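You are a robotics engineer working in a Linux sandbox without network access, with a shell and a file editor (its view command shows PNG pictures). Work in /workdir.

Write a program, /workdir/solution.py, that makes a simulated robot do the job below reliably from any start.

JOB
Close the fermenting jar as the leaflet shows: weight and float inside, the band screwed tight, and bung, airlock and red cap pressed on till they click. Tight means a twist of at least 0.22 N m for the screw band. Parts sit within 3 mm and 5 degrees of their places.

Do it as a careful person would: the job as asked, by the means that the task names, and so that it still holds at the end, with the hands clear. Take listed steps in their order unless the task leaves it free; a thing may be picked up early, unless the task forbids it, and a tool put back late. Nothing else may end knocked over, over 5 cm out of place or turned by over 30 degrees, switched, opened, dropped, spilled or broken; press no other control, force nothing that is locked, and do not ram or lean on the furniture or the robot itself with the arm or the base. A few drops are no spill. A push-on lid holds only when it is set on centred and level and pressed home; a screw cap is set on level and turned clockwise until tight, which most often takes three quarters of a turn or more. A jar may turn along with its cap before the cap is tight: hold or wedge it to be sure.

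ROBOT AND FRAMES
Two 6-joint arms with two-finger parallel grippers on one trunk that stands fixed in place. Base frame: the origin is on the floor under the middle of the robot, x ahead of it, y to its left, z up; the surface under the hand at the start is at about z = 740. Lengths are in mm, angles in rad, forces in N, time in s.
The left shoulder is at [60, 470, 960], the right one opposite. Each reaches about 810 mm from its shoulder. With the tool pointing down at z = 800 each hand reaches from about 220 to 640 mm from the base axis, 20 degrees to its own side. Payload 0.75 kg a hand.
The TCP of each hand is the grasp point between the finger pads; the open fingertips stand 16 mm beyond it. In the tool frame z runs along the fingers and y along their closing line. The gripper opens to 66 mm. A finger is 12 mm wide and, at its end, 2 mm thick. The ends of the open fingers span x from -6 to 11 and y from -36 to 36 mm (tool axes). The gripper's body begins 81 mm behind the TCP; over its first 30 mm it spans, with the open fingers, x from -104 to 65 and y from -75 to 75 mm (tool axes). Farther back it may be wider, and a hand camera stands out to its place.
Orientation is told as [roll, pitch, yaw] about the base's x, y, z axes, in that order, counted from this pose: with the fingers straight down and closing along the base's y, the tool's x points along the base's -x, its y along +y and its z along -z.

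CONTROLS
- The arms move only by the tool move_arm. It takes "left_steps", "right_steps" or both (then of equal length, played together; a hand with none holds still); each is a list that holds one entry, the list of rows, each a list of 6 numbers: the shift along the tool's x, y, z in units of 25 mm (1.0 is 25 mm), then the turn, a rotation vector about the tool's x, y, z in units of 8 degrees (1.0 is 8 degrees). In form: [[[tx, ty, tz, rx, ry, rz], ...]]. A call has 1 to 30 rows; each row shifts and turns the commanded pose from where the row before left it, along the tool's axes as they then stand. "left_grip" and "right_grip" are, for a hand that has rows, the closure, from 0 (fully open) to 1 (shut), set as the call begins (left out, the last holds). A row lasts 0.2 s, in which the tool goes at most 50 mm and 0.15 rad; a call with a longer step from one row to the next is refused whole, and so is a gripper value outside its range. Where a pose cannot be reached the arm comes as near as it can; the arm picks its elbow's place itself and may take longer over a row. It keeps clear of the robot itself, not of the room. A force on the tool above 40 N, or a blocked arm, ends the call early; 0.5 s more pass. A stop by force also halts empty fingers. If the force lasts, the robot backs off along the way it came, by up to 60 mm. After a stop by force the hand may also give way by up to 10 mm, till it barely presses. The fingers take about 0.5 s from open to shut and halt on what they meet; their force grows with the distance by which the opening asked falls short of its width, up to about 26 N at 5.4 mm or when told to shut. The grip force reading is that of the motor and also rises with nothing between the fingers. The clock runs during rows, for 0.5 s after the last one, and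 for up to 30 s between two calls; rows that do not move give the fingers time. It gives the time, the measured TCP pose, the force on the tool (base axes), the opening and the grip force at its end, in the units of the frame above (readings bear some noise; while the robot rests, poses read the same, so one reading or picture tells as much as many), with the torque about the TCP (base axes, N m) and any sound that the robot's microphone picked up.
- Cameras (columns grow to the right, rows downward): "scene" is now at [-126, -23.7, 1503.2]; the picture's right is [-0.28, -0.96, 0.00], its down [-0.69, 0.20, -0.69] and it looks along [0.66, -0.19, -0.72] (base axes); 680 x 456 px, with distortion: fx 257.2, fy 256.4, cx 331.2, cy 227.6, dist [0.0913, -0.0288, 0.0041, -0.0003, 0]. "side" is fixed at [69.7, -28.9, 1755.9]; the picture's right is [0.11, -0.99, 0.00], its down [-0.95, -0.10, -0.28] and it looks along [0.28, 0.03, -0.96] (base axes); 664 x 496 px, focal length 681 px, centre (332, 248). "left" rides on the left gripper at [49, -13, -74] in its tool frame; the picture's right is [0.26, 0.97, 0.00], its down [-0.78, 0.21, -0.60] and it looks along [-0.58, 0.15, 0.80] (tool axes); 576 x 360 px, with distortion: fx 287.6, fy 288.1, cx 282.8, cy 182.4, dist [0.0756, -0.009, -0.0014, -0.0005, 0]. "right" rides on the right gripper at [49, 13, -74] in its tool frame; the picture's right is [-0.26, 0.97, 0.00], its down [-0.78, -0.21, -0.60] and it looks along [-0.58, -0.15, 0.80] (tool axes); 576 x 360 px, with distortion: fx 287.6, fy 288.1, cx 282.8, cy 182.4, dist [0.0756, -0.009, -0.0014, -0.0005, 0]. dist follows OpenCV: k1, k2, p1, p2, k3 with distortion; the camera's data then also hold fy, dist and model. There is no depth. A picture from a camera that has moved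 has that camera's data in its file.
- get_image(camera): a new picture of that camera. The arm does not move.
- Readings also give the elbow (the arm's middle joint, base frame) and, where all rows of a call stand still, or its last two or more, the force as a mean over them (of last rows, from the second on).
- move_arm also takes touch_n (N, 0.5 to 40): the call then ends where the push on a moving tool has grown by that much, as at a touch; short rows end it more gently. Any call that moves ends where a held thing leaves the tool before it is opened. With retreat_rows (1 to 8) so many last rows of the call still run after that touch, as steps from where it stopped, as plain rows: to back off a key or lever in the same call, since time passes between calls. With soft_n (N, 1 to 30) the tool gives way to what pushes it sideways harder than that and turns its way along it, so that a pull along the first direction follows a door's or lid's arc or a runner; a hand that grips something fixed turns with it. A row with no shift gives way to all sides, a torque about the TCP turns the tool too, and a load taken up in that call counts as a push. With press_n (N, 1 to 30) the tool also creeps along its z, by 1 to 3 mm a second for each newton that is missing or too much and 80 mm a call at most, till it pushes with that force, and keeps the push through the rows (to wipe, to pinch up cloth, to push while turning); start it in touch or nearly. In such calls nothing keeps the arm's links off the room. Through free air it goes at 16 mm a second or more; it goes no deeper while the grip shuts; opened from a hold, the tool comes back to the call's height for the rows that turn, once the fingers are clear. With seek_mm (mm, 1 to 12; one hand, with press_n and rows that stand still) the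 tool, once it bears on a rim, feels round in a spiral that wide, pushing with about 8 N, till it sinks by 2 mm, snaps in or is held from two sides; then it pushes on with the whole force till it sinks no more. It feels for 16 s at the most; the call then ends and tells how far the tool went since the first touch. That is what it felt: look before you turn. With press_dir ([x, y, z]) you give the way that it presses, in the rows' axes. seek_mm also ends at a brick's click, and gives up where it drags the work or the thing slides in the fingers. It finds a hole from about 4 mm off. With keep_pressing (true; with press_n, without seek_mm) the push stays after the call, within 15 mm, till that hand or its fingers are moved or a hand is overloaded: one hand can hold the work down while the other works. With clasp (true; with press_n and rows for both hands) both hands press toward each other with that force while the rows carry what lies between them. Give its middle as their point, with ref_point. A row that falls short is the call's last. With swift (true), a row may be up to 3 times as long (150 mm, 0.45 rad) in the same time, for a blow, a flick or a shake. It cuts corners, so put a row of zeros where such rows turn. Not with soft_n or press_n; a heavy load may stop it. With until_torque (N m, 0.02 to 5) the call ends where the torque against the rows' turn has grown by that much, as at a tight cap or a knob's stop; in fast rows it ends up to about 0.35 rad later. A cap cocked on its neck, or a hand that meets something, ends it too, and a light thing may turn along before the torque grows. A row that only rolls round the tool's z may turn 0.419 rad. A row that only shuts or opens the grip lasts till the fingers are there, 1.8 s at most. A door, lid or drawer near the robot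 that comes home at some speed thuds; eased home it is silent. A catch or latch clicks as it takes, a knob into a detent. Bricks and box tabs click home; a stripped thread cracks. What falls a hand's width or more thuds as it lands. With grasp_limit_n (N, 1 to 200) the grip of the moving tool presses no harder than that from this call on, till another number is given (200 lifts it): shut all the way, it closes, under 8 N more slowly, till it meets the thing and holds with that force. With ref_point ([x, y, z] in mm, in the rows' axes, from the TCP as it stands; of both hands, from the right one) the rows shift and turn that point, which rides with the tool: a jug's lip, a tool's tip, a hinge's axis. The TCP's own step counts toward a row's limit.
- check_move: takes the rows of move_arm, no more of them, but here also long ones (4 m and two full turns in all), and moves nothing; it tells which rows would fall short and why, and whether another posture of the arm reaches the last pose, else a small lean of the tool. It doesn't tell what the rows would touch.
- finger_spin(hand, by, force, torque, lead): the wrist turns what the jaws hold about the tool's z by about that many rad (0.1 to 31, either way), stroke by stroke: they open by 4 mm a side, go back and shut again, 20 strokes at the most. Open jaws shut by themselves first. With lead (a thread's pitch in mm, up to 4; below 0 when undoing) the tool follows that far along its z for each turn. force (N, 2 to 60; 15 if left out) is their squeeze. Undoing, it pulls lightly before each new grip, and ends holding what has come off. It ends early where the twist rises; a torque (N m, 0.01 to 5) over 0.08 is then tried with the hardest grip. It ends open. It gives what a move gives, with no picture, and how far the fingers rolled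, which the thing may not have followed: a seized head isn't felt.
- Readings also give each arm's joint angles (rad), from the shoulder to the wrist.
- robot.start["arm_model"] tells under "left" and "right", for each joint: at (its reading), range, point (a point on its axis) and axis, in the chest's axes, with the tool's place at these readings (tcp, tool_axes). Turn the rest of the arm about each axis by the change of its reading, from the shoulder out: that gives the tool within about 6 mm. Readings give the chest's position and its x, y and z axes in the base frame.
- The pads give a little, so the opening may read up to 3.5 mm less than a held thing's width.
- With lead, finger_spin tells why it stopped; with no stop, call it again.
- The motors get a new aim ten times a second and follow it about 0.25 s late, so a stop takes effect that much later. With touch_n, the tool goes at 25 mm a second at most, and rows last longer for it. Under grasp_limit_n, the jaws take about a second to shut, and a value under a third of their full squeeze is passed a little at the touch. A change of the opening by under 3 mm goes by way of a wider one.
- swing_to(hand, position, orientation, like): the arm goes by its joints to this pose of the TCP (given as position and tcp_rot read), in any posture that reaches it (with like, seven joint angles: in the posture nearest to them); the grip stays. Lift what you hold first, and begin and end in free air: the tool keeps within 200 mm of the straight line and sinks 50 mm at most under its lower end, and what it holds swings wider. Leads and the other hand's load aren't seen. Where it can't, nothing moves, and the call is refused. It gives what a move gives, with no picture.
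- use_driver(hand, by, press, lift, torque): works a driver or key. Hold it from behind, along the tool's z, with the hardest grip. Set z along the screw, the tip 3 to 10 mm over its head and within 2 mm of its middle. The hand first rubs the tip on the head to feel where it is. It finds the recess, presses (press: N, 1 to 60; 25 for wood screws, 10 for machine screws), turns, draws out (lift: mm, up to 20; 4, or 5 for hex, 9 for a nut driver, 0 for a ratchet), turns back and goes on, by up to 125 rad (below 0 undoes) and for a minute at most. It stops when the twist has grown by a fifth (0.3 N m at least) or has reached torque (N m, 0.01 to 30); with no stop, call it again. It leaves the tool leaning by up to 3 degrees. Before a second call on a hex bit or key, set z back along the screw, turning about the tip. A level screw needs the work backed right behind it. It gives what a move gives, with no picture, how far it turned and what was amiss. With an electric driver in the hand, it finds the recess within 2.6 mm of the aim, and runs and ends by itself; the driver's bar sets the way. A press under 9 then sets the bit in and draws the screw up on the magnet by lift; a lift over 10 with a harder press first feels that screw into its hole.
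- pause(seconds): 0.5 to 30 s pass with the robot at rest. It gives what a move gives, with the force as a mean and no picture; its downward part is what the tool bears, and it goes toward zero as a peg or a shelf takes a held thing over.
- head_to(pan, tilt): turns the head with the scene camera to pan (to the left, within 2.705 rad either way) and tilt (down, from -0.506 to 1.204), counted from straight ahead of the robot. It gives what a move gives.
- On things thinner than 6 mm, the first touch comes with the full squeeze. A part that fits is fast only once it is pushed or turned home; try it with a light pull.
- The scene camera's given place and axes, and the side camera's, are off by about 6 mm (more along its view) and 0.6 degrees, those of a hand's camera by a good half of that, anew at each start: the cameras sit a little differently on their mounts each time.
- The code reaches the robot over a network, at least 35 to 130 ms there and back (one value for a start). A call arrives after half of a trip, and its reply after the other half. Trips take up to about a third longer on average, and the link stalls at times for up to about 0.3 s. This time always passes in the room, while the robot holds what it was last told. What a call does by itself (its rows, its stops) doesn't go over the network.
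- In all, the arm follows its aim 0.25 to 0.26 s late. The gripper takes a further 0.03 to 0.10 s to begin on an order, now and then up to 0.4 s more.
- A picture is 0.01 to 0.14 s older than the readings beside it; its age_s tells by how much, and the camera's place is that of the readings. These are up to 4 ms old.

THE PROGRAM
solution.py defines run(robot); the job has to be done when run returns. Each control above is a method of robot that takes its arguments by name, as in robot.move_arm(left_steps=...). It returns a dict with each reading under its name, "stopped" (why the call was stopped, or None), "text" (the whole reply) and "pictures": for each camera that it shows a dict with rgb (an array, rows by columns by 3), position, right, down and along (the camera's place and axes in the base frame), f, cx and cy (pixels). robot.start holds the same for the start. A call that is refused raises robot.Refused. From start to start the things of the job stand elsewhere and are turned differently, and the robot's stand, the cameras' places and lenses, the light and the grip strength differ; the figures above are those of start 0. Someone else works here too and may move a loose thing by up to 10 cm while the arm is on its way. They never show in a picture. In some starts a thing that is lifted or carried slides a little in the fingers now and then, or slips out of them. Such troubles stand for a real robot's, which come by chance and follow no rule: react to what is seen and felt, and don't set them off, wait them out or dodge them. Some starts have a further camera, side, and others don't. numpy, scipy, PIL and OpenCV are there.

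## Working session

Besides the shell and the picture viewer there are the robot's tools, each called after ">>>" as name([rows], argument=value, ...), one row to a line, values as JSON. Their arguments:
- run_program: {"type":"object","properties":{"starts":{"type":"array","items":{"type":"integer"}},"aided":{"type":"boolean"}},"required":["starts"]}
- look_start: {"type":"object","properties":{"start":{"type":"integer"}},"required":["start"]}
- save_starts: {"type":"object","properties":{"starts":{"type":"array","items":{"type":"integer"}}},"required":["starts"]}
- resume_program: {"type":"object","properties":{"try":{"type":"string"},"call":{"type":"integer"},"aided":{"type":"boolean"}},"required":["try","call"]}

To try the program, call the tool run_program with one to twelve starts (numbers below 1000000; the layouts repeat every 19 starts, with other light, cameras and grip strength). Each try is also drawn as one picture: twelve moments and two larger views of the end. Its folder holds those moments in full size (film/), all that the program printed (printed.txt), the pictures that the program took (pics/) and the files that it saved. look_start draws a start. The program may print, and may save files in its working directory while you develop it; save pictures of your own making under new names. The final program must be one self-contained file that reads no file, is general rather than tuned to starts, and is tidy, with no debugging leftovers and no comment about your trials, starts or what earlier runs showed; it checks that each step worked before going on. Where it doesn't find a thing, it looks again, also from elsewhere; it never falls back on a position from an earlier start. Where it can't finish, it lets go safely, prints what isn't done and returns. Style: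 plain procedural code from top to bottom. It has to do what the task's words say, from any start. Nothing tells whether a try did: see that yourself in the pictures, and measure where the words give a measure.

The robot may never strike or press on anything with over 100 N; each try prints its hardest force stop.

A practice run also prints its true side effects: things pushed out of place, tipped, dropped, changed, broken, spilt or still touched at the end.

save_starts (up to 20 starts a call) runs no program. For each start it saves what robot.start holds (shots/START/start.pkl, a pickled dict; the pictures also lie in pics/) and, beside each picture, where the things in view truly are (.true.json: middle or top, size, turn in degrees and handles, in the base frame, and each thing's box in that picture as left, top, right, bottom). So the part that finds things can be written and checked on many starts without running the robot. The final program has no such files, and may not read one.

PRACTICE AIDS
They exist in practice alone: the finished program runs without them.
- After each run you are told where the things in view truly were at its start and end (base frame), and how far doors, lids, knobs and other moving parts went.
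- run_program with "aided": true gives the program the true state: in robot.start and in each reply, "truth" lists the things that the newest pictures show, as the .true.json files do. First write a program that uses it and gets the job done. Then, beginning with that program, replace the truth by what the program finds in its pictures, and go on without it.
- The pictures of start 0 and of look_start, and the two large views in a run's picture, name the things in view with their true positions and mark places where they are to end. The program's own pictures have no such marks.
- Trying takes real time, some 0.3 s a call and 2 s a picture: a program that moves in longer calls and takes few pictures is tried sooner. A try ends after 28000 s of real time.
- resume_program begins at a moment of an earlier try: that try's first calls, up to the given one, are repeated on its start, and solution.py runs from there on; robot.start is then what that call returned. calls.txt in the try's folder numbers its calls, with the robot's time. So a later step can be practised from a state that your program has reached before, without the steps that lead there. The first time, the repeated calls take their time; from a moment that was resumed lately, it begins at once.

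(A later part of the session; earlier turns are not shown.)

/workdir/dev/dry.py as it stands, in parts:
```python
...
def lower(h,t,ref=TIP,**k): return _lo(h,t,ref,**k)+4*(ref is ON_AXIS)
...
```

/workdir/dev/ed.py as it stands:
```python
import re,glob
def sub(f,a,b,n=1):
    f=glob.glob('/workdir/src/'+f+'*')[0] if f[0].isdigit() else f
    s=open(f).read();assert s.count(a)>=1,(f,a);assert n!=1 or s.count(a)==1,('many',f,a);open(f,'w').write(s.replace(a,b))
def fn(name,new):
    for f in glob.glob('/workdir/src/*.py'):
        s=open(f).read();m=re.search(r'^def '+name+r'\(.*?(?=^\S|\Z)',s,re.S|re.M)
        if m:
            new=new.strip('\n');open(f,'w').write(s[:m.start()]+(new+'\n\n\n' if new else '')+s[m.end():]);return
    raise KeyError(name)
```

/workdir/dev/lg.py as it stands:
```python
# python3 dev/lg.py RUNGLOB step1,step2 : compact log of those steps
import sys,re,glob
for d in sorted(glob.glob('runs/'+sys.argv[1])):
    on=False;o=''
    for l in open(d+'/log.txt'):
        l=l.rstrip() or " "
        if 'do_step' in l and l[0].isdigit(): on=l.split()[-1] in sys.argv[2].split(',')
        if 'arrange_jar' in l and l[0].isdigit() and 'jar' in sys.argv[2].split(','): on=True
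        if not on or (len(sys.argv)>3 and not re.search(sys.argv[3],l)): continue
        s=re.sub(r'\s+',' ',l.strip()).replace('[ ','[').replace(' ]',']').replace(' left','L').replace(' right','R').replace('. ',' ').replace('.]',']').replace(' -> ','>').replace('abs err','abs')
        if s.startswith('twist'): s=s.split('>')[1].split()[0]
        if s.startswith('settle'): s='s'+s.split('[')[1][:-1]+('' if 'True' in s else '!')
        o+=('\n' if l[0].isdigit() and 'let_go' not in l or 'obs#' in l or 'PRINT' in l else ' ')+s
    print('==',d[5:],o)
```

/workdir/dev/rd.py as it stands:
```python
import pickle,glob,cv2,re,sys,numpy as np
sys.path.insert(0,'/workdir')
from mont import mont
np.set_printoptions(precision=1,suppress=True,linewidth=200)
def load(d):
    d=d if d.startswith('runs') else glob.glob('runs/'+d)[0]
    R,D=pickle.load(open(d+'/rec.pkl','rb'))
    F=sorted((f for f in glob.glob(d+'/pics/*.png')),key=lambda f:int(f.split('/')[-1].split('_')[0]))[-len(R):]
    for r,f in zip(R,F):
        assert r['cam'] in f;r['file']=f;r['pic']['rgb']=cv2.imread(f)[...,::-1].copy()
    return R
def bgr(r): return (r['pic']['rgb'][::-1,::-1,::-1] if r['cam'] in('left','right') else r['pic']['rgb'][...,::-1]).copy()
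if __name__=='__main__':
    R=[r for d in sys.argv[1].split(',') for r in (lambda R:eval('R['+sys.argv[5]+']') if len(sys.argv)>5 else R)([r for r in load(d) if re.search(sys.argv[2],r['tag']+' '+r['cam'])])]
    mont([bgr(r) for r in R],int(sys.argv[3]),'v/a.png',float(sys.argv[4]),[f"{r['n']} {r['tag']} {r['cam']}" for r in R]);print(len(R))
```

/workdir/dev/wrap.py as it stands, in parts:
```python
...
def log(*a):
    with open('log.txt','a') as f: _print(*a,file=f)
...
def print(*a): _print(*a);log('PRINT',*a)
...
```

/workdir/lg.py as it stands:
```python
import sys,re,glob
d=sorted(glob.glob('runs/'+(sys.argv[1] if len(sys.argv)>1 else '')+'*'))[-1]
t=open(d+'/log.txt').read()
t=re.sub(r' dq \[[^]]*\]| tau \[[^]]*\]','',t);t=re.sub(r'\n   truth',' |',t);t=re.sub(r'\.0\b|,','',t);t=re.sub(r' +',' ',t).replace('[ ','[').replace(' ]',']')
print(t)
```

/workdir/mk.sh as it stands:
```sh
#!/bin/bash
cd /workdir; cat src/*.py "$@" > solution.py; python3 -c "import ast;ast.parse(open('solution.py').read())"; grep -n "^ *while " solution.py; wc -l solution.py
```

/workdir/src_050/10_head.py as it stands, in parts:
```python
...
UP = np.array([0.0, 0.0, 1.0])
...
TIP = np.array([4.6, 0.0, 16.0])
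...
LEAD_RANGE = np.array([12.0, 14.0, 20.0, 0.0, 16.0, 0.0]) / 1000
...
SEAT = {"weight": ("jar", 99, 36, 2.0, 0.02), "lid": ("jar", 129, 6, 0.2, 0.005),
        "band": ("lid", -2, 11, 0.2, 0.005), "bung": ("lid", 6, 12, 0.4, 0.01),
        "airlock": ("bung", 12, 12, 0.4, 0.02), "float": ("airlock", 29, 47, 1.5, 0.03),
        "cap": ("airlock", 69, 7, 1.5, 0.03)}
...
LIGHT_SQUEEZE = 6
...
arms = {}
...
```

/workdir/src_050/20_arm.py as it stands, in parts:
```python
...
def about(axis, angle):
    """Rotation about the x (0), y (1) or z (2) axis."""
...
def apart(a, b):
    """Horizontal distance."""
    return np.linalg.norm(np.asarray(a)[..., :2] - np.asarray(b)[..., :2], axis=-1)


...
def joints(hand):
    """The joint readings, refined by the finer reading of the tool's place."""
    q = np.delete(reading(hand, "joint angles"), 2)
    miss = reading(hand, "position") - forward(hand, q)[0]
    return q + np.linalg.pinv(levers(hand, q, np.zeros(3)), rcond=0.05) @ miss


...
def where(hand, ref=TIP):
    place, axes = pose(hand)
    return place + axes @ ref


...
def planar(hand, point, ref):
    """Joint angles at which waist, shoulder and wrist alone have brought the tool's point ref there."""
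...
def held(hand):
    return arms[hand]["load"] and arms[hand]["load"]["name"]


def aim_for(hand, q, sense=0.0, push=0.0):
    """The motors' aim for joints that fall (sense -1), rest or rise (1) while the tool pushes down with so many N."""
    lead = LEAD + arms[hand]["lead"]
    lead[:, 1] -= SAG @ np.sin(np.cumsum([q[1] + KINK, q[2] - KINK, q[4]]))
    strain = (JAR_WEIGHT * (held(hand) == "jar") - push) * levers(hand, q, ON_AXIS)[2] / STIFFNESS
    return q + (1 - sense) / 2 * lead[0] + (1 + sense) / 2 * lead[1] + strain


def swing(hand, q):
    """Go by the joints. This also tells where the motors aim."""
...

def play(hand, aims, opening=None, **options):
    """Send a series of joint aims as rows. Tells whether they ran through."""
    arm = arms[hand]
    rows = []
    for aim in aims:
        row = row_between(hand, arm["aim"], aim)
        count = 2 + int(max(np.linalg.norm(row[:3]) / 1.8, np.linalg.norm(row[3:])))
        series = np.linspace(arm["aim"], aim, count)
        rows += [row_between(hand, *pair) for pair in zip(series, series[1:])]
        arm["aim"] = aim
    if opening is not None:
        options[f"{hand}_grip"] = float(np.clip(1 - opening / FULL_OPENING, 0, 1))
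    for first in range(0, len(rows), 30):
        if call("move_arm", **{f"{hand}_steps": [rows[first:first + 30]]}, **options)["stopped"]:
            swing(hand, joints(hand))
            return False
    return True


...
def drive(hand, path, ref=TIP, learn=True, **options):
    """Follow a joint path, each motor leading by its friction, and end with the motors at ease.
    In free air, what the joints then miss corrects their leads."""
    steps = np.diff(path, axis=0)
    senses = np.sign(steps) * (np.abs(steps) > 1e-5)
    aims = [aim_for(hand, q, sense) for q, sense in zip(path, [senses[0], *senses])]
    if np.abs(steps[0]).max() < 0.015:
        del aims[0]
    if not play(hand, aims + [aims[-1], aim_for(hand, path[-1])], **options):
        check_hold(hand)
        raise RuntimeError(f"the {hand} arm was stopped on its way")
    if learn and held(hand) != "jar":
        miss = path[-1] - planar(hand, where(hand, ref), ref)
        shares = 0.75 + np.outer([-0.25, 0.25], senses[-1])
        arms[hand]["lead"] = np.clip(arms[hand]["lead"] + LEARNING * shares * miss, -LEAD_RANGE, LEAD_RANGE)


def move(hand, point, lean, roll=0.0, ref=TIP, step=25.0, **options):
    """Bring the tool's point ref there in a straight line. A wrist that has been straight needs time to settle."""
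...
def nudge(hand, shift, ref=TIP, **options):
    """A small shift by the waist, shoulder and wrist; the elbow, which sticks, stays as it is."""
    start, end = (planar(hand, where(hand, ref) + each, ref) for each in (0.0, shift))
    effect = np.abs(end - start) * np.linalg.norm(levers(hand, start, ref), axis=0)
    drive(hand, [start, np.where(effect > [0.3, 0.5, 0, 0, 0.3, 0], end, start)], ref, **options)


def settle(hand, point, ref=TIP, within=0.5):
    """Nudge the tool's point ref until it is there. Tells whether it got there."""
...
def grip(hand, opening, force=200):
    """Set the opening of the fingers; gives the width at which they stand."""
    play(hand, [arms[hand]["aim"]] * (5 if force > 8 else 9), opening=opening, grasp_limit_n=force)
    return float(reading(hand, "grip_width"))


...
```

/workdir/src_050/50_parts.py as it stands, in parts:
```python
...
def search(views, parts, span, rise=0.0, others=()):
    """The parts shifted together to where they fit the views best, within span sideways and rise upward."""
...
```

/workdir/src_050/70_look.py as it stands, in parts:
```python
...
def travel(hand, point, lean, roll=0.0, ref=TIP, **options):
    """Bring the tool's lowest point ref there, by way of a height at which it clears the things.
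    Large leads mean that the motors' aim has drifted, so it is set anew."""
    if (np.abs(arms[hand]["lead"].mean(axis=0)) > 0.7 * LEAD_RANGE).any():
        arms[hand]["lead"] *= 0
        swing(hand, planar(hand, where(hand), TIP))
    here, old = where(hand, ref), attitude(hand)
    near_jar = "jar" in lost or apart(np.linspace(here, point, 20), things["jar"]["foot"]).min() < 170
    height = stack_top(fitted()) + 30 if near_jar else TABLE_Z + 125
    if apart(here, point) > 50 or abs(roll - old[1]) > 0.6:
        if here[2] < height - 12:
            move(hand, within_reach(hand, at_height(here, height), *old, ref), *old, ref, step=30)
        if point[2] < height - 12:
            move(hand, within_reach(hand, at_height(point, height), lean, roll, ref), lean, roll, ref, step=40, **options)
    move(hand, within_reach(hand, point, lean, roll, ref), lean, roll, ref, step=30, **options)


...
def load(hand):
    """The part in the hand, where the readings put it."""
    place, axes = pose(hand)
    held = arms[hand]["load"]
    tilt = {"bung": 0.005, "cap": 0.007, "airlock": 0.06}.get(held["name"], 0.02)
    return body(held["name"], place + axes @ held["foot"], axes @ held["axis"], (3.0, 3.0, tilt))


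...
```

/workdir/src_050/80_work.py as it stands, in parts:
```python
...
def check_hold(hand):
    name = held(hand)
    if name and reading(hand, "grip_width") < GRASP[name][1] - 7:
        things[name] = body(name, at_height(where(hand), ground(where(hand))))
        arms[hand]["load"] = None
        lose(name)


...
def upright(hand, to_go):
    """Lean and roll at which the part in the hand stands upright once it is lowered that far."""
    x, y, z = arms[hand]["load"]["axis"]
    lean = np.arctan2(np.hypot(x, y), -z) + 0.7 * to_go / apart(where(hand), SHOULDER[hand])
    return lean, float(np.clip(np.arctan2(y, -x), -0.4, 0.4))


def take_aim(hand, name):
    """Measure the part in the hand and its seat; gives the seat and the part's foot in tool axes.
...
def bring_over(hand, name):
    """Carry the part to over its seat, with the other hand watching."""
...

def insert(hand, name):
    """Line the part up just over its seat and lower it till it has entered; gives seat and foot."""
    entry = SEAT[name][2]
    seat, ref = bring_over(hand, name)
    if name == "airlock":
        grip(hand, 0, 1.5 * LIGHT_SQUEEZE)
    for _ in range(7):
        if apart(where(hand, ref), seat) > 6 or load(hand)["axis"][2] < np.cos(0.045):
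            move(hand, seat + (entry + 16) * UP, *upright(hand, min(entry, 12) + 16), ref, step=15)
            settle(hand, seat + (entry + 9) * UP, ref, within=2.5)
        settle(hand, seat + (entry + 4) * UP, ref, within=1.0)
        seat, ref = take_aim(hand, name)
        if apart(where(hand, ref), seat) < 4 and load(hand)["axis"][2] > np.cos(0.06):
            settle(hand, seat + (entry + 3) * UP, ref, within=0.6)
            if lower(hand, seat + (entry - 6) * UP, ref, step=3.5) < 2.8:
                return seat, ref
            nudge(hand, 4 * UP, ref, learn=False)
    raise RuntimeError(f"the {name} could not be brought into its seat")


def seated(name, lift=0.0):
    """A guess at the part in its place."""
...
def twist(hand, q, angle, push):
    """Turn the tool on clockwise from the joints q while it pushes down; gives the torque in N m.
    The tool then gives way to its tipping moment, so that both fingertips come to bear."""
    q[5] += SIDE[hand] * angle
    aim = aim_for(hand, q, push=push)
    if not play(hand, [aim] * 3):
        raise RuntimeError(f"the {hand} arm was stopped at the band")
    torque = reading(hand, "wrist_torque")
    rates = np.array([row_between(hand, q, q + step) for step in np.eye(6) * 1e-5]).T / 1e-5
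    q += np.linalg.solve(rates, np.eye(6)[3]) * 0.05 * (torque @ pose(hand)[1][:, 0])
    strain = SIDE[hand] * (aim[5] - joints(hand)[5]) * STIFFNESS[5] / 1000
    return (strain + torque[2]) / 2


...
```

```bash
cd /workdir && python3 dev/lg.py '050_start307' cap | cut -c1-190 | head -120
```

```text
== 050_start307 
570 #402 do_step cap
570 #402 inspectR cap 0.60 0.00 saw [348.1 -272.4 756.7] ax [0.0, 0.0, 1.0] m 0.67 c 0.00 mid [348.1 -272.4 762.7] TRUE [349.0, -268.0, 764.0] t0
578 #406 pickR cap 0.60 0.00 s1 again cap [-0.7 -0.1 0] m 0.67 err [-1.4 -4.9 -1.3] s1 lowerR>-2.56 [2] [-0.3 1.7 -3.5] gripR 0 200>37.00 [1]
588 #414 insertR cap
588 #414 bring_overR cap
obs#420 ja84 we71 li65 ba85 bu63 ai83 fl86 ca74 cap-airlock [-11.4 -29.8 102.1] tilt [0.3 0.5] TRUE [-11 -29 102] tilt 1 abs [1.2 -3.9 -1.2] s1 s1
obs#425 ja85 we76 li63 ba84 bu66 ai66 fl78 ca69 cap-airlock [1 -0.9 78.7] tilt [0.1 0.4] TRUE [1 1 79] tilt 0 abs [0.7 -3.8 -1.3] s2 >>> pop lowerR>5.88 [3] [9.1 15.1 6] s2
obs#435 ja85 we73 li65 ba86 bu65 ai66 fl78 ca71 cap-airlock [1.1 -0.6 78.9] tilt [0.1 0.2] TRUE [0 1 79] tilt 0 abs [0.3 -2.9 -1.4] s1 lowerR>5.91 [7] [-0.3 0.9 -0.9] s8!
obs#454 ja86 we73 li65 ba86 bu64 ai60 fl73 ca67 cap-airlock [1 0.8 82.3] tilt [-0.2 -0] TRUE [0 3 81] tilt 0 abs [0 -3.1 -2] s1 lowerR>6.42 [3] [8.3 14.8 6] s2
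obs#463 ja86 we73 li69 ba86 bu65 ai60 fl75 ca70 cap-airlock [-0.1 -0.9 78.7] tilt [-0.3 -0.7] TRUE [0 1 78] tilt 0 abs [0.6 -2.3 -1.6] s1 lowerR>5.52 [4] [-3.6 -7.8 -1.3] s0
obs#471 ja85 we73 li67 ba86 bu67 ai66 fl72 ca66 cap-airlock [0.4 0.2 81.9] tilt [-0.2 0] TRUE [0 2 81] tilt 1 abs [1.1 -2.5 -2.3] s4 lowerR>5.97 [3] [9.3 17.2 5.7] s2
obs#483 ja85 we73 li67 ba86 bu65 ai64 fl67 ca67 cap-airlock [0 0.1 81.6] tilt [-0.1 -0.1] TRUE [0 2 81] tilt 1 abs [1.6 -2.2 -2.6] s3 lowerR>6.42 [3] [-4.5 -6.2 -1.6] s3
obs#495 ja85 we73 li69 ba84 bu66 ai65 fl68 ca63 cap-airlock [0.4 0.1 80.1] tilt [-0.2 -0.3] TRUE [0 2 79] tilt 1 abs [1.5 -2.2 -2.6] s0 lowerR>6.25 [4] [-0.3 0.7 2.4]
PRINT Trouble: the cap could not be brought into its seat
683 #500 take_stock
693 #504 survey ()
693 #504 set_downR lowerR>0.34 [9] [1.3 1.1 -0.3] 711 #516 let_goR gripR 54>53.90 [1]
714 #518 arrange_jar best_place>(() None None) [0]
714 #518 do_step cap
714 #518 inspectR cap 0.70 0.00 saw [379.1 -179.7 757.1] ax [0.01, 0.0, 1.0] m 0.74 c 0.00 mid [379.1 -179.7 763.1] TRUE [380.0, -175.0, 764.0] t0
717 #521 pickR cap 0.70 0.00 s1 again cap [-0 0 -0.3] m 0.66 err [-1 -4.7 -1.2] s1 lowerR>0.65 [2] [-0.6 0.4 1.1] gripR 0 200>37.00 [1]
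727 #529 insertR cap
727 #529 bring_overR cap
obs#535 ja86 we71 li68 ba85 bu67 ai68 fl79 ca73 cap-airlock [-17.4 -31.5 103.9] tilt [0.1 0.6] TRUE [-17 -31 103] tilt 1 abs [0.8 -4.6 -1.5] s1 s1
obs#540 ja86 we71 li70 ba86 bu68 ai72 fl68 ca65 cap-airlock [1.8 -1.6 79.6] tilt [-0.2 0.1] TRUE [1 0 79] tilt 1 abs [1.5 -2.3 -1.9] s1 lowerR>6.33 [3] [-4.2 -6.9 -1] s1
obs#548 ja86 we73 li70 ba86 bu70 ai60 fl75 ca61 cap-airlock [0.7 1.2 78.4] tilt [-0 0.2] TRUE [0 2 78] tilt 1 abs [-0.5 -4.1 -1.4] s1 lowerR>6.14 [6] [-4 -6.3 -0.7] s1
obs#559 ja87 we71 li66 ba86 bu62 ai69 fl75 ca63 cap-airlock [1.4 0.3 80.5] tilt [0.2 0.8] TRUE [0 2 79] tilt 1 abs [-0.8 -3.9 -1.5] s2 lowerR>0.08 [3] [-2.8 -4.9 -3.7] lowerR>-0.42 [0] [-2.8
772 #566 is_seatedR cap
obs#569 ja87 we73 li74 ba89 bu71 ai68 fl82 ca80 cap-airlock [0.5 -0.8 68.9] tilt [0.1 0.5] TRUE [0 0 69] tilt 0 abs [0.7 -3.8 -1.4]
774 #569 press_bung
obs#575 ja87 we79 li69 ba84 bu85 ai61 fl73 ca82 cap-airlock [0.9 -0.5 68.5] tilt [0.3 -0.1] TRUE [0 0 69] tilt 0 abs [1.8 -6.8 -0.6] s2 gripL 0 6>22.20 [1] >>> snap lowerL>10.24 [2] [2.6 -1 
802 #585 press_top cap
obs#588 ja91 we73 li77 ba88 bu67 ai61 fl78 ca85 cap-airlock [0.6 -0.6 68.9] tilt [0.7 -0.2] TRUE [0 0 69] tilt 0 abs [3.1 -5.7 -2.2] s0 s1 s3 s0 s1 s1 >>> snap END 828 real 1264
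```

```bash
cd /workdir && cat dev/rel.py; python3 dev/rel.py '050*' cap-airlock | cut -c1-200 | head -60
```

```text
import pickle,sys,glob,numpy as np
a,b=sys.argv[2].split('-')
for d in sorted(glob.glob('runs/'+sys.argv[1])):
    R,D=pickle.load(open(d+'/rec.pkl','rb'));last=None;o=[]
    for r in R:
        T=r['truth']
        if a in T and b in T and r['tag'].split()[:1] in(['check_seated'],['over_band'],['press_by_sides'],['bring_over'],['press_cap']):
            k=(np.array(T[a]['centre'])-T[b]['centre'])[:2].astype(int).tolist(),[int(x) for x in T[b]['centre'][:2]],int(T[b]['yaw'])
            if k!=last and np.hypot(*k[0])<10: o.append(f"#{r['n']} {r['tag'][:4]} {k[0]} {k[1]} {k[2]}".replace(', ',','));last=k
    print(d[5:],*o,sep='; ')
050_start207
050_start214
050_start239
050_start246
050_start301
050_start302
050_start303
050_start304
050_start305
050_start306
050_start307
050_start308
```

```bash
cd /workdir && python3 dev/lg.py '050_start239' float | cut -c1-230 | head -40; python3 dev/lg.py '050_start214' cap | cut -c1-230 | head -30
```

```text
== 050_start239 
509 #352 do_step float
509 #352 inspectR float 0.70 -0.00 saw [314.9 -175.4 758.4] ax [-0.0, -0.0, 1.0] m 0.72 c 0.00 mid [314.8 -175.4 778.9] TRUE [311.0, -175.0, 779.0] t0
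515 #356 pickR float 0.70 -0.00 s8! again float [0.6 -1.2 0.2] m 0.71 err [5.2 -0.7 0.7] s8! lowerR>63.00 [2] [-0.6 -0.6 -2.2] gripR 40>40.10 [1]
PRINT Trouble: the float is not where it should be
550 #381 take_stock
560 #385 survey () find float [317.6 -176.5 758] ax [-0.0, -0.0, 1.0] m 0.85 c 0.52 mid [317.6 -176.5 778.5] TRUE [311.0, -175.0, 779.0] t0
572 #390 arrange_jar best_place>(() None None) [0]
572 #390 do_step float
572 #390 inspectL float 0.70 0.00 saw [316.7 -176.1 758.2] ax [-0.0, -0.0, 1.0] m 0.85 c 0.00 mid [316.6 -176.1 778.7] TRUE [311.0, -175.0, 779.0] t0
582 #394 pickL float 0.70 0.00 s3 again float [-1.3 -0.5 0.2] m 0.77 err [4.7 -0.1 0.3] s5 lowerL>0.70 [2] [-3.8 8.9 -1.6] gripL 0 200>23.20 [1]
600 #408 insertL float
600 #408 bring_overL float
obs#413 ja84 we73 li73 ba88 bu75 ai60 fl85 float-airlock [-19.3 27.1 104.9] tilt [-0.2 -0.3] TRUE [-19 26 105] tilt 0 abs [7 -1.8 -0.8] s0 s2
obs#418 ja85 we76 li72 ba89 bu79 ai52 fl91 float-airlock [0.1 0.8 80.5] tilt [-1.2 0.9] TRUE [0 0 79] tilt 2 abs [6.9 -1.5 -1.3] s1 lowerL>-0.66 [4] [0.8 -0.1 -3.6] lowerL>-0.02 [3] [0.5 -0.8 -2.5] 626 #426 let_goL gripL 40>40.30 
629 #428 is_seatedL float
obs#431 ja82 we71 li80 ba92 bu76 ai84 fl89 float-airlock [0.6 0.1 29.8] tilt [-0.1 -0.1] TRUE [1 0 29] tilt 0 abs [7.6 -2.1 -0.6]
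== 050_start214 
610 #420 do_step cap
610 #420 inspectR cap 0.60 0.00 saw [352.1 -266.1 756.9] ax [0.0, 0.0, 1.0] m 0.69 c 0.00 mid [352.1 -266.1 762.9] TRUE [349.0, -268.0, 764.0] t0
617 #424 pickR cap 0.60 0.00 s1 again cap [-0.7 0 -0.2] m 0.67 err [2.5 1.5 -1.3] s1 lowerR>-0.95 [2] [-1.3 -1.3 -6.6] gripR 0 200>36.90 [1]
628 #432 insertR cap
628 #432 bring_overR cap
obs#438 ja75 we73 li69 ba88 bu72 ai82 fl85 ca74 cap-airlock [-19.4 -30.9 110.7] tilt [0 0.1] TRUE [-20 -29 110] tilt 1 abs [1.6 1.8 -1.3] s1 s4
obs#446 ja75 we73 li69 ba86 bu75 ai66 fl84 ca71 cap-airlock [1.6 0.8 80] tilt [-0.5 -0.7] TRUE [0 3 79] tilt 2 abs [-0.1 1.5 -1] s1 >>> pop lowerR>6.23 [5] [5 6.7 4.1] s3
obs#458 ja74 we71 li72 ba88 bu77 ai80 fl80 ca69 cap-airlock [-0.7 1 79.5] tilt [0.4 0.8] TRUE [-1 1 79] tilt 1 abs [1.3 0.2 -1.7] s7 lowerR>0.08 [3] [-4 -5.9 -3.5] lowerR>-0.42 [0] [-4 -5.9 -3.5] 672 #468 let_goR gripR 54>53.60 [1
676 #470 is_seatedR cap
obs#473 ja77 we67 li73 ba86 bu77 ai66 fl78 ca87 cap-airlock [0.7 -0.2 68.7] tilt [-0.1 0.6] TRUE [0 0 69] tilt 0 abs [2.1 1.1 -1.6]
677 #473 press_bung
obs#480 ja86 we75 li80 ba89 bu81 ai66 fl80 ca88 cap-airlock [0.8 -0.2 68.6] tilt [-0.1 0.4] TRUE [0 0 69] tilt 0 abs [3.1 -1 -0.5] s5 gripL 0 6>23.70 [1] >>> snap lowerL>11.31 [1] [-2.9 4.7 -0.3] gripL 66.00>65.50 [1]
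709 #492 press_top cap
obs#495 ja93 we68 li82 ba86 bu64 ai63 fl86 ca79 cap-airlock [0.8 -0.2 68.3] tilt [0.7 0.4] TRUE [0 -1 69] tilt 0 abs [3.3 -1.1 -1.1] s0 s1 s1 s0 s0 s2 s2 s0 >>> snap END 738 real 1070
```

```bash
cd /workdir && cat dev/off.py; cat dev/td.py; sed -n '355,385p' runs/050_start239/calls.txt | cut -c1-220
```

```text
exec(open('dev/rd.py').read().split("if __name__")[0])
import time;load_run=load
for f in sorted(glob.glob('src/*.py')): exec(compile(open(f).read(),f,'exec'))
class Mock:
    def get_image(s,camera): return dict(pictures={camera:s.r['pic']})
    def head_to(s,**k): return link['reply']
link['gap']=np.zeros(3);link['bung in doubt']=False
def use(r): link.update(robot=Mock(),reply=r['last'],clicks=0,pops=0);link['robot'].r=r
def vw(r):
    use(r);v=look(r['cam']);v['rec']=r;return v
def restore(r):
    for d,s in zip((arms,board,things),pickle.loads(pickle.dumps(r['state']))): d.clear();d.update(s)
    done[:]=r['state'][3] if len(r['state'])>3 else []
    for a in arms.values():
        if isinstance(a['mount'],tuple): u,_,v=np.linalg.svd(a['mount'][1]);a['mount']=dict(place=a['mount'][0],axes=u@v)
def overlay(v,X,k=3,box=None,col=(0,255,0),im=None,shade=False):
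    if im is None:
        im=v['rec']['pic']['rgb'][...,::-1].copy()
        if shade: im[...,2]=np.maximum(im[...,2],(1-v['free'])*110)
        im=cv2.resize(im,None,fx=k,fy=k,interpolation=cv2.INTER_CUBIC)
    uv=project(v,X)
    for p in uv: cv2.circle(im,tuple(np.round((p+0.5)*k-0.5).astype(int).tolist()),0 if k<2 else 1,col,-1)
    if box:
        m=((uv.min(0)+uv.max(0))/2*k).astype(int);im=cv2.getRectSubPix(im,box if isinstance(box,tuple) else (box,box),(float(m[0]),float(m[1])))
    return im
def flip(im): return im[::-1,::-1].copy()
exec(open('dev/off.py').read())
R,D=pickle.load(open(f'runs/{sys.argv[1]}/rec.pkl','rb'));n=0
for h,q0,p,L,q,k,t in D:
    if re.search(sys.argv[2],t):
        n+=1
        if not int(sys.argv[3])<=n<int(sys.argv[4]): continue
        P=lambda q:forward(h,q)[0]+forward(h,q)[1]@[0,0,28]
        A=about(2,SIDE[h]*q0[0]);I=lambda x:np.round(1000*x).astype(int)
        print(len(p),'want',(P(p[-1])-P(q0))@A,'err',(P(q)-P(p[-1]))@A,'dq',I(p[-1]-q0)[[0,1,4]],'eq',I(q-p[-1]),'L',I(L[:,[1,2,4]].T.ravel()),'q4 %.2f'%q[4])
355 514.6 s pause
356 514.7 s get_image
357 516.4 s move_arm
358 518.0 s pause
359 519.8 s move_arm
360 521.3 s pause
361 522.7 s move_arm
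362 524.1 s move_arm
363 525.5 s move_arm
364 526.9 s move_arm
365 528.3 s move_arm
366 529.7 s move_arm
367 531.3 s move_arm
368 532.8 s move_arm
369 532.9 s get_image
370 534.3 s move_arm
371 535.8 s move_arm
372 537.2 s move_arm
373 538.7 s move_arm
374 540.1 s move_arm
375 541.7 s move_arm
376 543.1 s move_arm
377 544.5 s move_arm
378 546.0 s move_arm
379 547.4 s move_arm
380 549.0 s move_arm
381 550.4 s move_arm
382 554.0 s move_arm
383 554.8 s swing_to
384 558.4 s move_arm
385 560.0 s pause
```

```bash
cd /workdir && python3 dev/td.py 050_start239 '(inspect|pick) right float' 0 24 | cut -c1-200; python3 - <<'E'
import pickle,re,numpy as np
np.set_printoptions(precision=3,suppress=True)
R,D=pickle.load(open('/workdir/runs/050_start239/rec.pkl','rb'))
for h,q0,p,L,q,k,t in D:
    if re.search('(inspect|pick) right float',t): print(q0,p[-1],q)
E
```

```text
2 want [-121.1  -98.5    1.5] err [-1.4  1.5  0.5] dq [-282 -448 -283] eq [ 4 -9  8 -4 -3 10] L [-8 -9 11 12 -2 -3] q4 0.55
2 want [   1.3    4.1 -163.4] err [-0.4 -0.  35.6] dq [  -4  453 -715] eq [   4 -140  -32 -143  175  148] L [-3 -6  8  8 -1 -2] q4 0.01
2 want [40.   0.7  0.1] err [-11.   -2.1  17.4] dq [  1 113  19] eq [ -2 -80 -13  -5 133  11] L [ 14  14  18  20 -16 -16] q4 0.16
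2 want [ 10.    3.5 -69.4] err [-8.9 -1.8 21.7] dq [   2  257 -339] eq [  -2 -102   -2   -5  136    4] L [ 14  14  20  20 -16 -16] q4 -0.05
1 want [  8.9   2.  -25.8] err [-9.5 -1.7 23.5] dq [   2  116 -145] eq [  -3 -110    5  -47  132   55] L [ 14  14  20  20 -16 -16] q4 -0.06
1 want [  9.6   1.8 -23.5] err [-7.9 -1.1 24.5] dq [   3  111 -146] eq [   0 -110   -1   12  137   -4] L [ 14  14  18  18 -16 -16] q4 -0.07
1 want [  7.9   1.  -24.5] err [-8.6 -3.  22.7] dq [   0  110 -136] eq [  -6 -106    0  -33  135   36] L [ 14  14  18  18 -16 -16] q4 -0.07
1 want [  8.6   3.1 -22.7] err [-8.7  0.5 21.5] dq [   7  106 -136] eq [   2 -102    0  -40  132   41] L [ 14  14  18  18 -16 -16] q4 -0.07
1 want [  8.7  -0.6 -21.5] err [-8.2 -2.1 22.1] dq [  -2  102 -134] eq [  -4 -103    0  -33  131   39] L [ 14  14  18  18 -16 -16] q4 -0.07
1 want [  8.2   2.1 -22.1] err [-8.4 -0.8 23.5] dq [   4  103 -132] eq [  -2 -108    0  -80  137   83] L [ 14  14  18  18 -16 -16] q4 -0.07
1 want [  8.5   0.8 -23.5] err [-7.3 -2.7 25.2] dq [   2  108 -137] eq [  -6 -111    0  -30  132   34] L [ 14  14  18  18 -16 -16] q4 -0.07
1 want [  7.3   2.7 -25.2] err [-7.1 -0.2 26. ] dq [   6  111 -133] eq [   0 -113    3  -53  127   57] L [ 14  14  17  17 -16 -16] q4 -0.08
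1 want [  7.8  -1.  -25.9] err [-7.8 -1.1 23. ] dq [  -3  116 -140] eq [  -4 -106    0  -77  133   80] L [ 14  14  16  16 -16 -16] q4 -0.09
1 want [  7.8   1.2 -23. ] err [-7.7 -3.9 23.8] dq [   4  106 -132] eq [  -8 -108    1  -16  132   18] L [ 14  14  16  16 -16 -16] q4 -0.09
1 want [  7.7   3.9 -23.8] err [-6.8 -1.1 23.4] dq [   8  108 -134] eq [  -3 -105   -1  -60  129   60] L [ 14  14  16  16 -16 -16] q4 -0.09
1 want [  6.8   1.1 -23.5] err [-8.2 -0.8 23. ] dq [   4  104 -125] eq [   1 -107    0    7  134   -4] L [ 14  14  17  17 -16 -16] q4 -0.08
1 want [  8.2   1.  -23. ] err [-7.2 -1.9 23.3] dq [   0  107 -135] eq [  -3 -105    0   -2  128    4] L [ 14  14  16  16 -16 -16] q4 -0.09
1 want [  7.1   1.7 -23.3] err [-7.7 -0.3 22.8] dq [   2  105 -128] eq [   0 -105    0  -35  130   36] L [ 14  14  17  17 -16 -16] q4 -0.09
1 want [  7.8   0.3 -22.8] err [-8.3 -1.  23.4] dq [   0  105 -131] eq [  -2 -108    0  -51  136   55] L [ 14  14  16  16 -16 -16] q4 -0.08
1 want [  8.3   1.2 -23.4] err [-7.7 -1.2 24.5] dq [   3  109 -137] eq [   0 -111    1   19  134  -16] L [ 14  14  16  16 -16 -16] q4 -0.09
1 want [ 7.8  0.6 -8.7] err [-9.4 -0.5 21.4] dq [ -1  53 -87] eq [   2 -102   -2   17  135  -13] L [ 14  14  16  16 -16 -16] q4 -0.04
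1 want [  9.4   0.4 -13.1] err [-9.1  0.8 21.4] dq [  -1   72 -107] eq [  5 -99  -6  36 137 -36] L [ 14  14  16  16 -16 -16] q4 -0.01
1 want [ 0.4 -0.5 25.2] err [-8.3 -0.8 19.7] dq [  0 -81  45] eq [  0 -79 -27   7 143  -6] L [ 14  14  16  16 -16 -16] q4 0.18
[ 1.15   0.037  1.785 -0.035  0.836  0.012] [ 0.868 -0.411  2.318 -0.033  0.553  0.006] [ 0.873 -0.421  2.326 -0.037  0.55   0.016]
[ 0.873 -0.421  2.326 -0.037  0.55   0.016] [ 0.868  0.032  2.593 -0.033 -0.165  0.006] [ 0.873 -0.109  2.561 -0.176  0.01   0.154]
[ 0.873 -0.109  2.562 -0.169  0.01   0.148] [ 0.874  0.004  2.426 -0.033  0.029  0.006] [ 0.872 -0.076  2.413 -0.038  0.162  0.017]
[ 0.872 -0.076  2.413 -0.035  0.158  0.014] [ 0.874  0.181  2.46  -0.033 -0.181  0.006] [ 0.872  0.079  2.459 -0.038 -0.045  0.01 ]
[ 0.872  0.078  2.459 -0.028 -0.045  0.003] [ 0.874  0.195  2.459 -0.033 -0.19   0.006] [ 0.871  0.085  2.464 -0.08  -0.058  0.061]
[ 0.871  0.085  2.464 -0.08  -0.058  0.061] [ 0.874  0.196  2.464 -0.033 -0.203  0.006] [ 0.874  0.086  2.463 -0.021 -0.066  0.002]
[ 0.874  0.086  2.463 -0.021 -0.066  0.002] [ 0.874  0.196  2.463 -0.033 -0.202  0.006] [ 0.867  0.09   2.463 -0.066 -0.066  0.042]
[ 0.867  0.09   2.463 -0.066 -0.066  0.042] [ 0.874  0.196  2.463 -0.033 -0.202  0.006] [ 0.876  0.094  2.464 -0.073 -0.07   0.047]
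[ 0.876  0.094  2.464 -0.073 -0.07   0.047] [ 0.874  0.196  2.464 -0.033 -0.204  0.006] [ 0.87   0.093  2.464 -0.066 -0.073  0.045]
[ 0.87   0.093  2.464 -0.066 -0.073  0.045] [ 0.874  0.196  2.464 -0.033 -0.205  0.006] [ 0.871  0.088  2.464 -0.113 -0.068  0.089]
[ 0.871  0.088  2.464 -0.113 -0.068  0.089] [ 0.874  0.196  2.464 -0.033 -0.205  0.006] [ 0.868  0.085  2.465 -0.063 -0.073  0.04 ]
[ 0.868  0.085  2.465 -0.063 -0.073  0.04 ] [ 0.874  0.196  2.465 -0.033 -0.206  0.006] [ 0.874  0.083  2.467 -0.086 -0.079  0.063]
[ 0.874  0.083  2.467 -0.086 -0.079  0.063] [ 0.871  0.199  2.467 -0.033 -0.219  0.006] [ 0.867  0.093  2.467 -0.11  -0.086  0.086]
[ 0.867  0.093  2.467 -0.11  -0.086  0.086] [ 0.871  0.199  2.467 -0.033 -0.218  0.006] [ 0.863  0.091  2.467 -0.049 -0.086  0.024]
[ 0.863  0.091  2.467 -0.049 -0.086  0.024] [ 0.871  0.199  2.467 -0.033 -0.22   0.006] [ 0.868  0.094  2.466 -0.093 -0.091  0.066]
[ 0.868  0.094  2.466 -0.093 -0.091  0.066] [ 0.871  0.199  2.466 -0.033 -0.216  0.006] [ 0.872  0.092  2.467 -0.026 -0.082  0.002]
[ 0.872  0.092  2.467 -0.026 -0.082  0.002] [ 0.872  0.199  2.467 -0.033 -0.217  0.006] [ 0.869  0.094  2.467 -0.035 -0.089  0.01 ]
[ 0.869  0.094  2.467 -0.035 -0.089  0.01 ] [ 0.871  0.199  2.467 -0.033 -0.217  0.006] [ 0.871  0.094  2.467 -0.068 -0.087  0.042]
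[ 0.871  0.094  2.467 -0.068 -0.087  0.042] [ 0.871  0.199  2.467 -0.033 -0.218  0.006] [ 0.869  0.09   2.467 -0.084 -0.082  0.061]
[ 0.869  0.09   2.467 -0.084 -0.082  0.061] [ 0.871  0.199  2.467 -0.033 -0.219  0.006] [ 0.872  0.088  2.468 -0.014 -0.086 -0.01 ]
[ 0.872  0.088  2.468 -0.014 -0.086 -0.01 ] [ 0.871  0.142  2.468 -0.033 -0.173  0.006] [ 0.872  0.04   2.467 -0.016 -0.038 -0.007]
[ 0.872  0.04   2.467 -0.016 -0.038 -0.007] [ 0.871  0.112  2.467 -0.033 -0.145  0.006] [ 0.876  0.013  2.46   0.003 -0.007 -0.03 ]
[ 0.876  0.013  2.46   0.002 -0.007 -0.03 ] [ 0.875 -0.068  2.46  -0.033  0.037  0.006] [ 0.875 -0.147  2.433 -0.026  0.18   0.   ]
```

```bash
cd /workdir; grep -h "TEXT" runs/050_start*/log.txt runs/048_start*/log.txt runs/047_start*/log.txt | cut -c1-160 | sed 's/[0-9.]\+/N/g' | sort | uniq -c | sort -rn | head; python3 - <<'E'
import pickle,re,glob,numpy as np
np.set_printoptions(precision=3,suppress=True,linewidth=200)
for d in sorted(glob.glob('/workdir/runs/04[678]_*')+glob.glob('/workdir/runs/050_*')):
    try: R,D=pickle.load(open(d+'/rec.pkl','rb'))
    except Exception as e: continue
    last=-9
    for i,(h,q0,p,L,q,k,t) in enumerate(D):
        e=(q-p[-1])[[0,1,2,4]]
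        if np.abs(e).max()>0.04:
            if i-last>1: print(d[-12:],i,h,t,k.get('learn',True),'q0',q0[[1,2,4]],'to',p[-1][[1,2,4]],'err',e)
            last=i
E
```

```text
050_start239 233 right inspect right float True q0 [-0.421  2.326  0.55 ] to [ 0.032  2.593 -0.165] err [ 0.004 -0.14  -0.032  0.175]
```

```bash
cd /workdir && python3 - <<'E'
import pickle,re,glob,numpy as np
np.set_printoptions(precision=3,suppress=True,linewidth=200)
rows=[]
for d in sorted(glob.glob('/workdir/runs/04[0-8]_*')+glob.glob('/workdir/runs/050_*')):
    try: R,D=pickle.load(open(d+'/rec.pkl','rb'))
    except Exception as e: continue
    for i,(h,q0,p,L,q,k,t) in enumerate(D):
        e=(q-p[-1])
        if q0[4]*p[-1][4]<0 and d[-12:]!='050_start239': rows.append((d[-12:],i,h,t,q0[[1,2,3,4]],p[-1][[1,2,3,4]],e))
print(len(rows))
for r in rows[-25:]: print(*r)
E
```

```text
362
050_start303 154 left bring_over left bung [ 0.489  2.168 -0.079 -0.29 ] [ 0.158  2.001 -0.08   0.177] [ 0.005 -0.002 -0.001  0.008  0.003 -0.014]
050_start303 248 right inspect right float [-0.184  2.158  0.005  0.353] [ 0.224  2.371  0.008 -0.266] [ 0.001  0.001 -0.007  0.023  0.005 -0.021]
050_start303 256 right bring_over right float [ 0.364  2.193  0.019 -0.218] [-0.067  1.915  0.008  0.491] [ 0.003  0.002 -0.001 -0.01   0.004  0.01 ]
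050_start303 278 right inspect right cap [-0.441  2.29   0.003  0.682] [ 0.103  2.609  0.008 -0.183] [-0.004  0.    -0.005  0.002  0.001  0.003]
050_start303 285 right bring_over right cap [ 0.235  2.451  0.051 -0.164] [-0.29   2.141  0.008  0.671] [-0.001 -0.004  0.    -0.001  0.003  0.006]
050_start304 153 right inspect right bung [-0.341  2.677 -0.061  0.298] [-0.018  2.76  -0.042 -0.108] [-0.002 -0.001  0.001  0.047 -0.004 -0.042]
050_start304 160 right bring_over right bung [ 0.128  2.625 -0.103 -0.119] [-0.379  2.424 -0.042  0.588] [ 0.004 -0.009  0.003 -0.01  -0.002  0.012]
050_start304 275 right inspect right cap [-0.487  2.33  -0.042  0.693] [ 0.072  2.665 -0.042 -0.202] [ 0.002  0.003  0.002  0.037 -0.007 -0.028]
050_start304 281 right bring_over right cap [ 0.195  2.499 -0.03  -0.143] [-0.335  2.176 -0.042  0.71 ] [ 0.    -0.008  0.    -0.     0.006  0.   ]
050_start306 137 right inspect right bung [-0.284  2.674 -0.056  0.159] [ 0.053  2.739  0.006 -0.242] [ 0.005  0.01  -0.001  0.032 -0.004 -0.026]
050_start306 145 right bring_over right bung [ 0.181  2.599  0.012 -0.237] [-0.329  2.425  0.006  0.447] [ 0.004 -0.007  0.002 -0.016  0.007  0.02 ]
050_start306 174 left inspect left airlock [-0.087  2.241  0.031  0.304] [ 0.132  2.344  0.018 -0.012] [ 0.003  0.006 -0.002  0.087  0.    -0.094]
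050_start306 185 left bring_over left airlock [ 0.341  2.2    0.024 -0.065] [-0.025  2.019  0.018  0.483] [-0.002 -0.001  0.002 -0.001  0.003 -0.001]
050_start306 245 right inspect right cap [ 0.138  1.647 -0.     0.868] [-0.177  2.638  0.006 -0.011] [-0.001  0.003 -0.008 -0.097 -0.001  0.09 ]
050_start306 253 right bring_over right cap [ 0.234  2.537  0.009 -0.321] [-0.351  2.251  0.006  0.549] [ 0.006  0.006 -0.003 -0.015  0.     0.016]
050_start307 268 right inspect right cap [-0.537  2.365  0.093  0.698] [ 0.048  2.693  0.1   -0.21 ] [ 0.006 -0.013 -0.003  0.022  0.009 -0.017]
050_start307 276 right bring_over right cap [ 0.179  2.551  0.082 -0.194] [-0.386  2.228  0.1    0.694] [-0.003  0.002  0.002 -0.006 -0.005  0.01 ]
050_start307 348 right set_down right [0.09  2.213 0.112 0.236] [ 0.308  2.252  0.1   -0.025] [ 0.003  0.003 -0.006 -0.018  0.001  0.014]
050_start307 366 right bring_over right cap [ 0.339  2.312  0.134 -0.23 ] [-0.155  2.056  0.1    0.519] [ 0.003 -0.002  0.002 -0.004  0.001  0.005]
050_start307 396 left press_bung  [-0.217  2.217 -0.028  0.377] [ 0.035  2.549 -0.028 -0.507] [-0.001 -0.003 -0.005 -0.006  0.001  0.005]
050_start307 403 left press_bung  [ 0.051  2.521 -0.026 -0.496] [-0.19   2.189 -0.028  0.377] [-0.007 -0.005  0.004  0.029  0.    -0.033]
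050_start308 211 right inspect right float [-0.645  2.426 -0.071  0.796] [-0.177  2.773 -0.069 -0.02 ] [ 0.001  0.007  0.    -0.041 -0.006  0.042]
050_start308 219 right bring_over right float [-0.001  2.639 -0.108 -0.075] [-0.498  2.227 -0.069  0.834] [-0.007 -0.002  0.002  0.01  -0.001 -0.012]
050_start308 236 right inspect right cap [-0.681  2.409 -0.072  0.948] [-0.087  2.813 -0.069 -0.05 ] [-0.003  0.006 -0.001  0.003 -0.004  0.002]
050_start308 243 right bring_over right cap [ 0.064  2.668 -0.124 -0.035] [-0.511  2.282 -0.069  0.926] [-0.006 -0.001  0.004  0.008 -0.002 -0.009]
```

```bash
cd /workdir && cat > /tmp/cb.py <<'E'
import re,glob,sys,numpy as np
np.set_printoptions(precision=1,suppress=True,linewidth=200)
name=sys.argv[1]
V=lambda s:np.array(s.split(),float)
far=[];near=[]
for d in sorted(glob.glob('runs/04[678]_*')+glob.glob('runs/05*_*')):
    try: L=open(d+'/log.txt').read().split('\n')
    except: continue
    act=False;o=[];k=0
    for l in L:
        m=re.search(r'#\d+ (insert|is_seated|take_stock|let_go) ?(\w*) ?(\w*)',l)
        if m:
            act=m[1]=='insert' and m[3]==name;k=0
            if act: h=m[2];o.append(h[0])
        if act:
            m=re.search(r'obs#(\d+).* %s-\w+ \[(.*?)\] tilt.*TRUE \[(.*?)\]'%name,l)
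            if m:
                e=V(m[2])-V(m[3]);a=np.array([0.5,0.87]) if h=='right' else np.array([0.6,-0.8])
                e2=np.array([e[:2]@a,e[:2]@[-a[1],a[0]]]);(near if k else far).append(e2);k+=1
                o.append(f"{e2}".replace('  ',' '))
            m=re.search(r'lower \w+ -> (\S+)',l)
            if m and float(m[1])>2.8: o.append('X')
            if 'pop' in l: o.append('POP')
    print(d[5:],*o[:14])
for t,a in(('far',far),('near',near)): print(t,len(a),np.mean(a,0),np.std(a,0))
E
python3 /tmp/cb.py cap | cut -c1-170
```

```text
046_start192 r [-0.2 0.2] [ 0.1 -0.9] X [ 1. -0.3]
046_start194 r [ 0.2 -0.2] [ 0.9 -0.3]
046_start199 r [-0.1 0.5] [-0.5 0.5]
046_start200 r [-0.7 -0.2] [-0.1 -0.4]
046_start201 r [-1.4 0.1] [-1.6 -0.6] X [-1.1 -0.7] X [-1.3 -1. ] X [ 0.7 -0.8]
046_start202 r [-0.2 -0.5] [ 0.3 -0.6]
046_start203 r [-0.7 -1.1] [ 0.3 -0.9]
046_start204 r [ 0.4 -0.2] [ 1.2 -0.5]
046_start205 r [-0.6 -1.2] [ 0.6 -0.8]
046_start206 r [ 0.1 -0.5] [ 1.2 -0.8]
046_start207
046_start208 r [-0.3 1.3] [0.7 0.8]
047_start192 r [-1.3 -0.1] [-0.3 -1.5] POP X [-0.1 -0.5]
047_start194 r [ 0.1 -0.2] [ 1.2 -0.9]
047_start199 r [0.8 0.7] [1.1 0.4]
047_start207 r [-0.9 -1. ] [ 0. -1.]
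047_start208 r [-0. -0.1] [-0.1 0.2]
047_start209 r [ 0.9 -0.3] [-0.2 -0.7]
047_start214
047_start216 l [-1.9 -0.7] [-0.8 -0.6]
047_start217 r [-0.9 -0.2] [-0.1 -0.1]
047_start219 r [-0.7 0.9] [0.1 2.2] POP X [-0.2 -0.1]
047_start221 r [-0.1 0.2] [-0. -0.6]
047_start226 r [-0.6 -0.1] [-0.  0.4]
048_start207
048_start214
048_start229 l [-1.3 0.6] [0.9 0.3]
048_start231 r [-1.4 -0.6] [ 1.1 -0.4]
048_start234 r [0.1 0.3] [ 1. -0.2]
048_start239 r [-0.4 -0.8] [ 0. -1.]
048_start241 r [-0.8 0.2] [-1.1 -0.4]
048_start242 r [-2. -0.3] [ 0.3 -0.3]
048_start243 r [-0.9 -0.2] [-0.5 -0.2]
048_start244 r [-1.4 0.2] [-1. -0.1] POP X [-1. -0.3]
048_start245 r [-1.4 -0.7] [ 0.2 -0.2]
048_start246 r [-1.  0.7] [-0.8 -0. ]
050_start207 r [-0.9 -0.3] [-0.7 -0. ]
050_start214 r [-1.4 -1.5] [-1.1 -2.5] POP X [ 0.2 -0.3]
050_start239 r [-0.5 -0.6] [-0.5 -0.4]
050_start246 r [ 0. -0.2] [ 0.3 -0.7]
050_start301 r [-1.6 -0.2] [0.5 0.2]
050_start302 r [-0.8 -1.4] [ 0.1 -0.1]
050_start303 r [-0.  0.4] [ 0.2 -0.1]
050_start304 r [-0.7 0.5] [-0.7 -0.3]
050_start305 l [-2.1 0.7] [-0.7 0.6]
050_start306 r [-0.8 0.4] [-0.1 0. ]
050_start307 r [-0.9 -0.1] [-1.7 -0.9] POP X [-0.8 -1.8] X [-1.4 -2. ] X [-1.7 -0.9] X [-1.4 -1.2] X [-1.7 -0.9]
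050_start308 r [-0.3 1. ] [-0.6 -0.6]
far 45 [-0.7 -0.1] [0.7 0.6]
near 61 [-0.2 -0.5] [0.8 0.7]
```

```bash
cd /workdir && python3 - <<'E'
exec(open('dev/ed.py').read())
sub('20','''    if not play(hand, aims + [aims[-1], aim_for(hand, path[-1])], **options):
        check_hold(hand)
        raise RuntimeError(f"the {hand} arm was stopped on its way")
    if learn and held(hand) != "jar":
        miss = path[-1] - planar(hand, where(hand, ref), ref)
''','''    play(hand, aims + [aims[-1], aim_for(hand, path[-1])], **options)
    if np.abs(path[-1] - joints(hand))[[0, 1, 2, 4]].max() > 0.06:
        halt(hand)
    if learn and held(hand) != "jar":
        miss = path[-1] - planar(hand, where(hand, ref), ref)
''')
sub('20','''    """Send a series of joint aims as rows. Tells whether they ran through."""''','''    """Send a series of joint aims as rows."""''')
sub('20','''            swing(hand, joints(hand))
            return False
    return True
''','''            halt(hand)
''')
sub('20','''def play(hand, aims''','''def rest(hand):
    """Set the motors' aim anew, to where the arm stands."""
    arms[hand]["lead"] *= 0
    swing(hand, planar(hand, where(hand), TIP))


def halt(hand):
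    """Give up a move that was cut short."""
    rest(hand)
    check_hold(hand)
    raise RuntimeError(f"the {hand} arm was stopped on its way")


def play(hand, aims''')
sub('70','''    Large leads mean that the motors' aim has drifted, so it is set anew."""
    if (np.abs(arms[hand]["lead"].mean(axis=0)) > 0.7 * LEAD_RANGE).any():
        arms[hand]["lead"] *= 0
        swing(hand, planar(hand, where(hand), TIP))
''','''    Large leads mean that the motors' aim has drifted."""
    if (np.abs(arms[hand]["lead"].mean(axis=0)) > 0.7 * LEAD_RANGE).any():
        rest(hand)
''')
sub('80','''    if not play(hand, [aim] * 3):
        raise RuntimeError(f"the {hand} arm was stopped at the band")
''','''    play(hand, [aim] * 3)
''')
fn('insert','''def insert(hand, name):
    """Line the part up just over its seat and lower it till it has entered; gives seat and foot.
    If it is held up more than once, it is tried a little to each side."""
    entry, sides = SEAT[name][2], [1.5 * (k > 1) * about(2, 2.4 * k)[0] for k in range(8)]
    seat, ref = bring_over(hand, name)
    if name == "airlock":
        grip(hand, 0, 1.5 * LIGHT_SQUEEZE)
    for _ in range(len(sides)):
        if apart(where(hand, ref), seat) > 6 or load(hand)["axis"][2] < np.cos(0.045):
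            move(hand, seat + (entry + 16) * UP, *upright(hand, min(entry, 12) + 16), ref, step=15)
            settle(hand, seat + (entry + 9) * UP, ref, within=2.5)
        settle(hand, seat + (entry + 4) * UP, ref, within=1.0)
        seat, ref = take_aim(hand, name)
        if apart(where(hand, ref), seat) < 4 and load(hand)["axis"][2] > np.cos(0.06):
            seat = seat + sides.pop(0)
            settle(hand, seat + (entry + 3) * UP, ref, within=0.6)
            if lower(hand, seat + (entry - 6) * UP, ref, step=3.5) < 2.8:
                return seat, ref
            nudge(hand, 4 * UP, ref, learn=False)
    raise RuntimeError(f"the {name} could not be brought into its seat")
''')
E
grep -n "play(" src/*.py; ./mk.sh dev/wrap.py && timeout 500 python3 dev/dry.py 1 5 17 2>&1 | tail; grep -c Trouble /tmp/dry/log.txt
```

```text
src/20_arm.py:156:def play(hand, aims, opening=None, **options):
src/20_arm.py:187:    play(hand, aims + [aims[-1], aim_for(hand, path[-1])], **options)
src/20_arm.py:227:    play(hand, [arms[hand]["aim"]] * (5 if force > 8 else 9), opening=opening, grasp_limit_n=force)
src/80_work.py:274:    play(hand, [aim] * 3)
1701 solution.py
1 ['cap'] 229 401
5 ['cap'] 225 374
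17 ['cap'] 259 429
0
```

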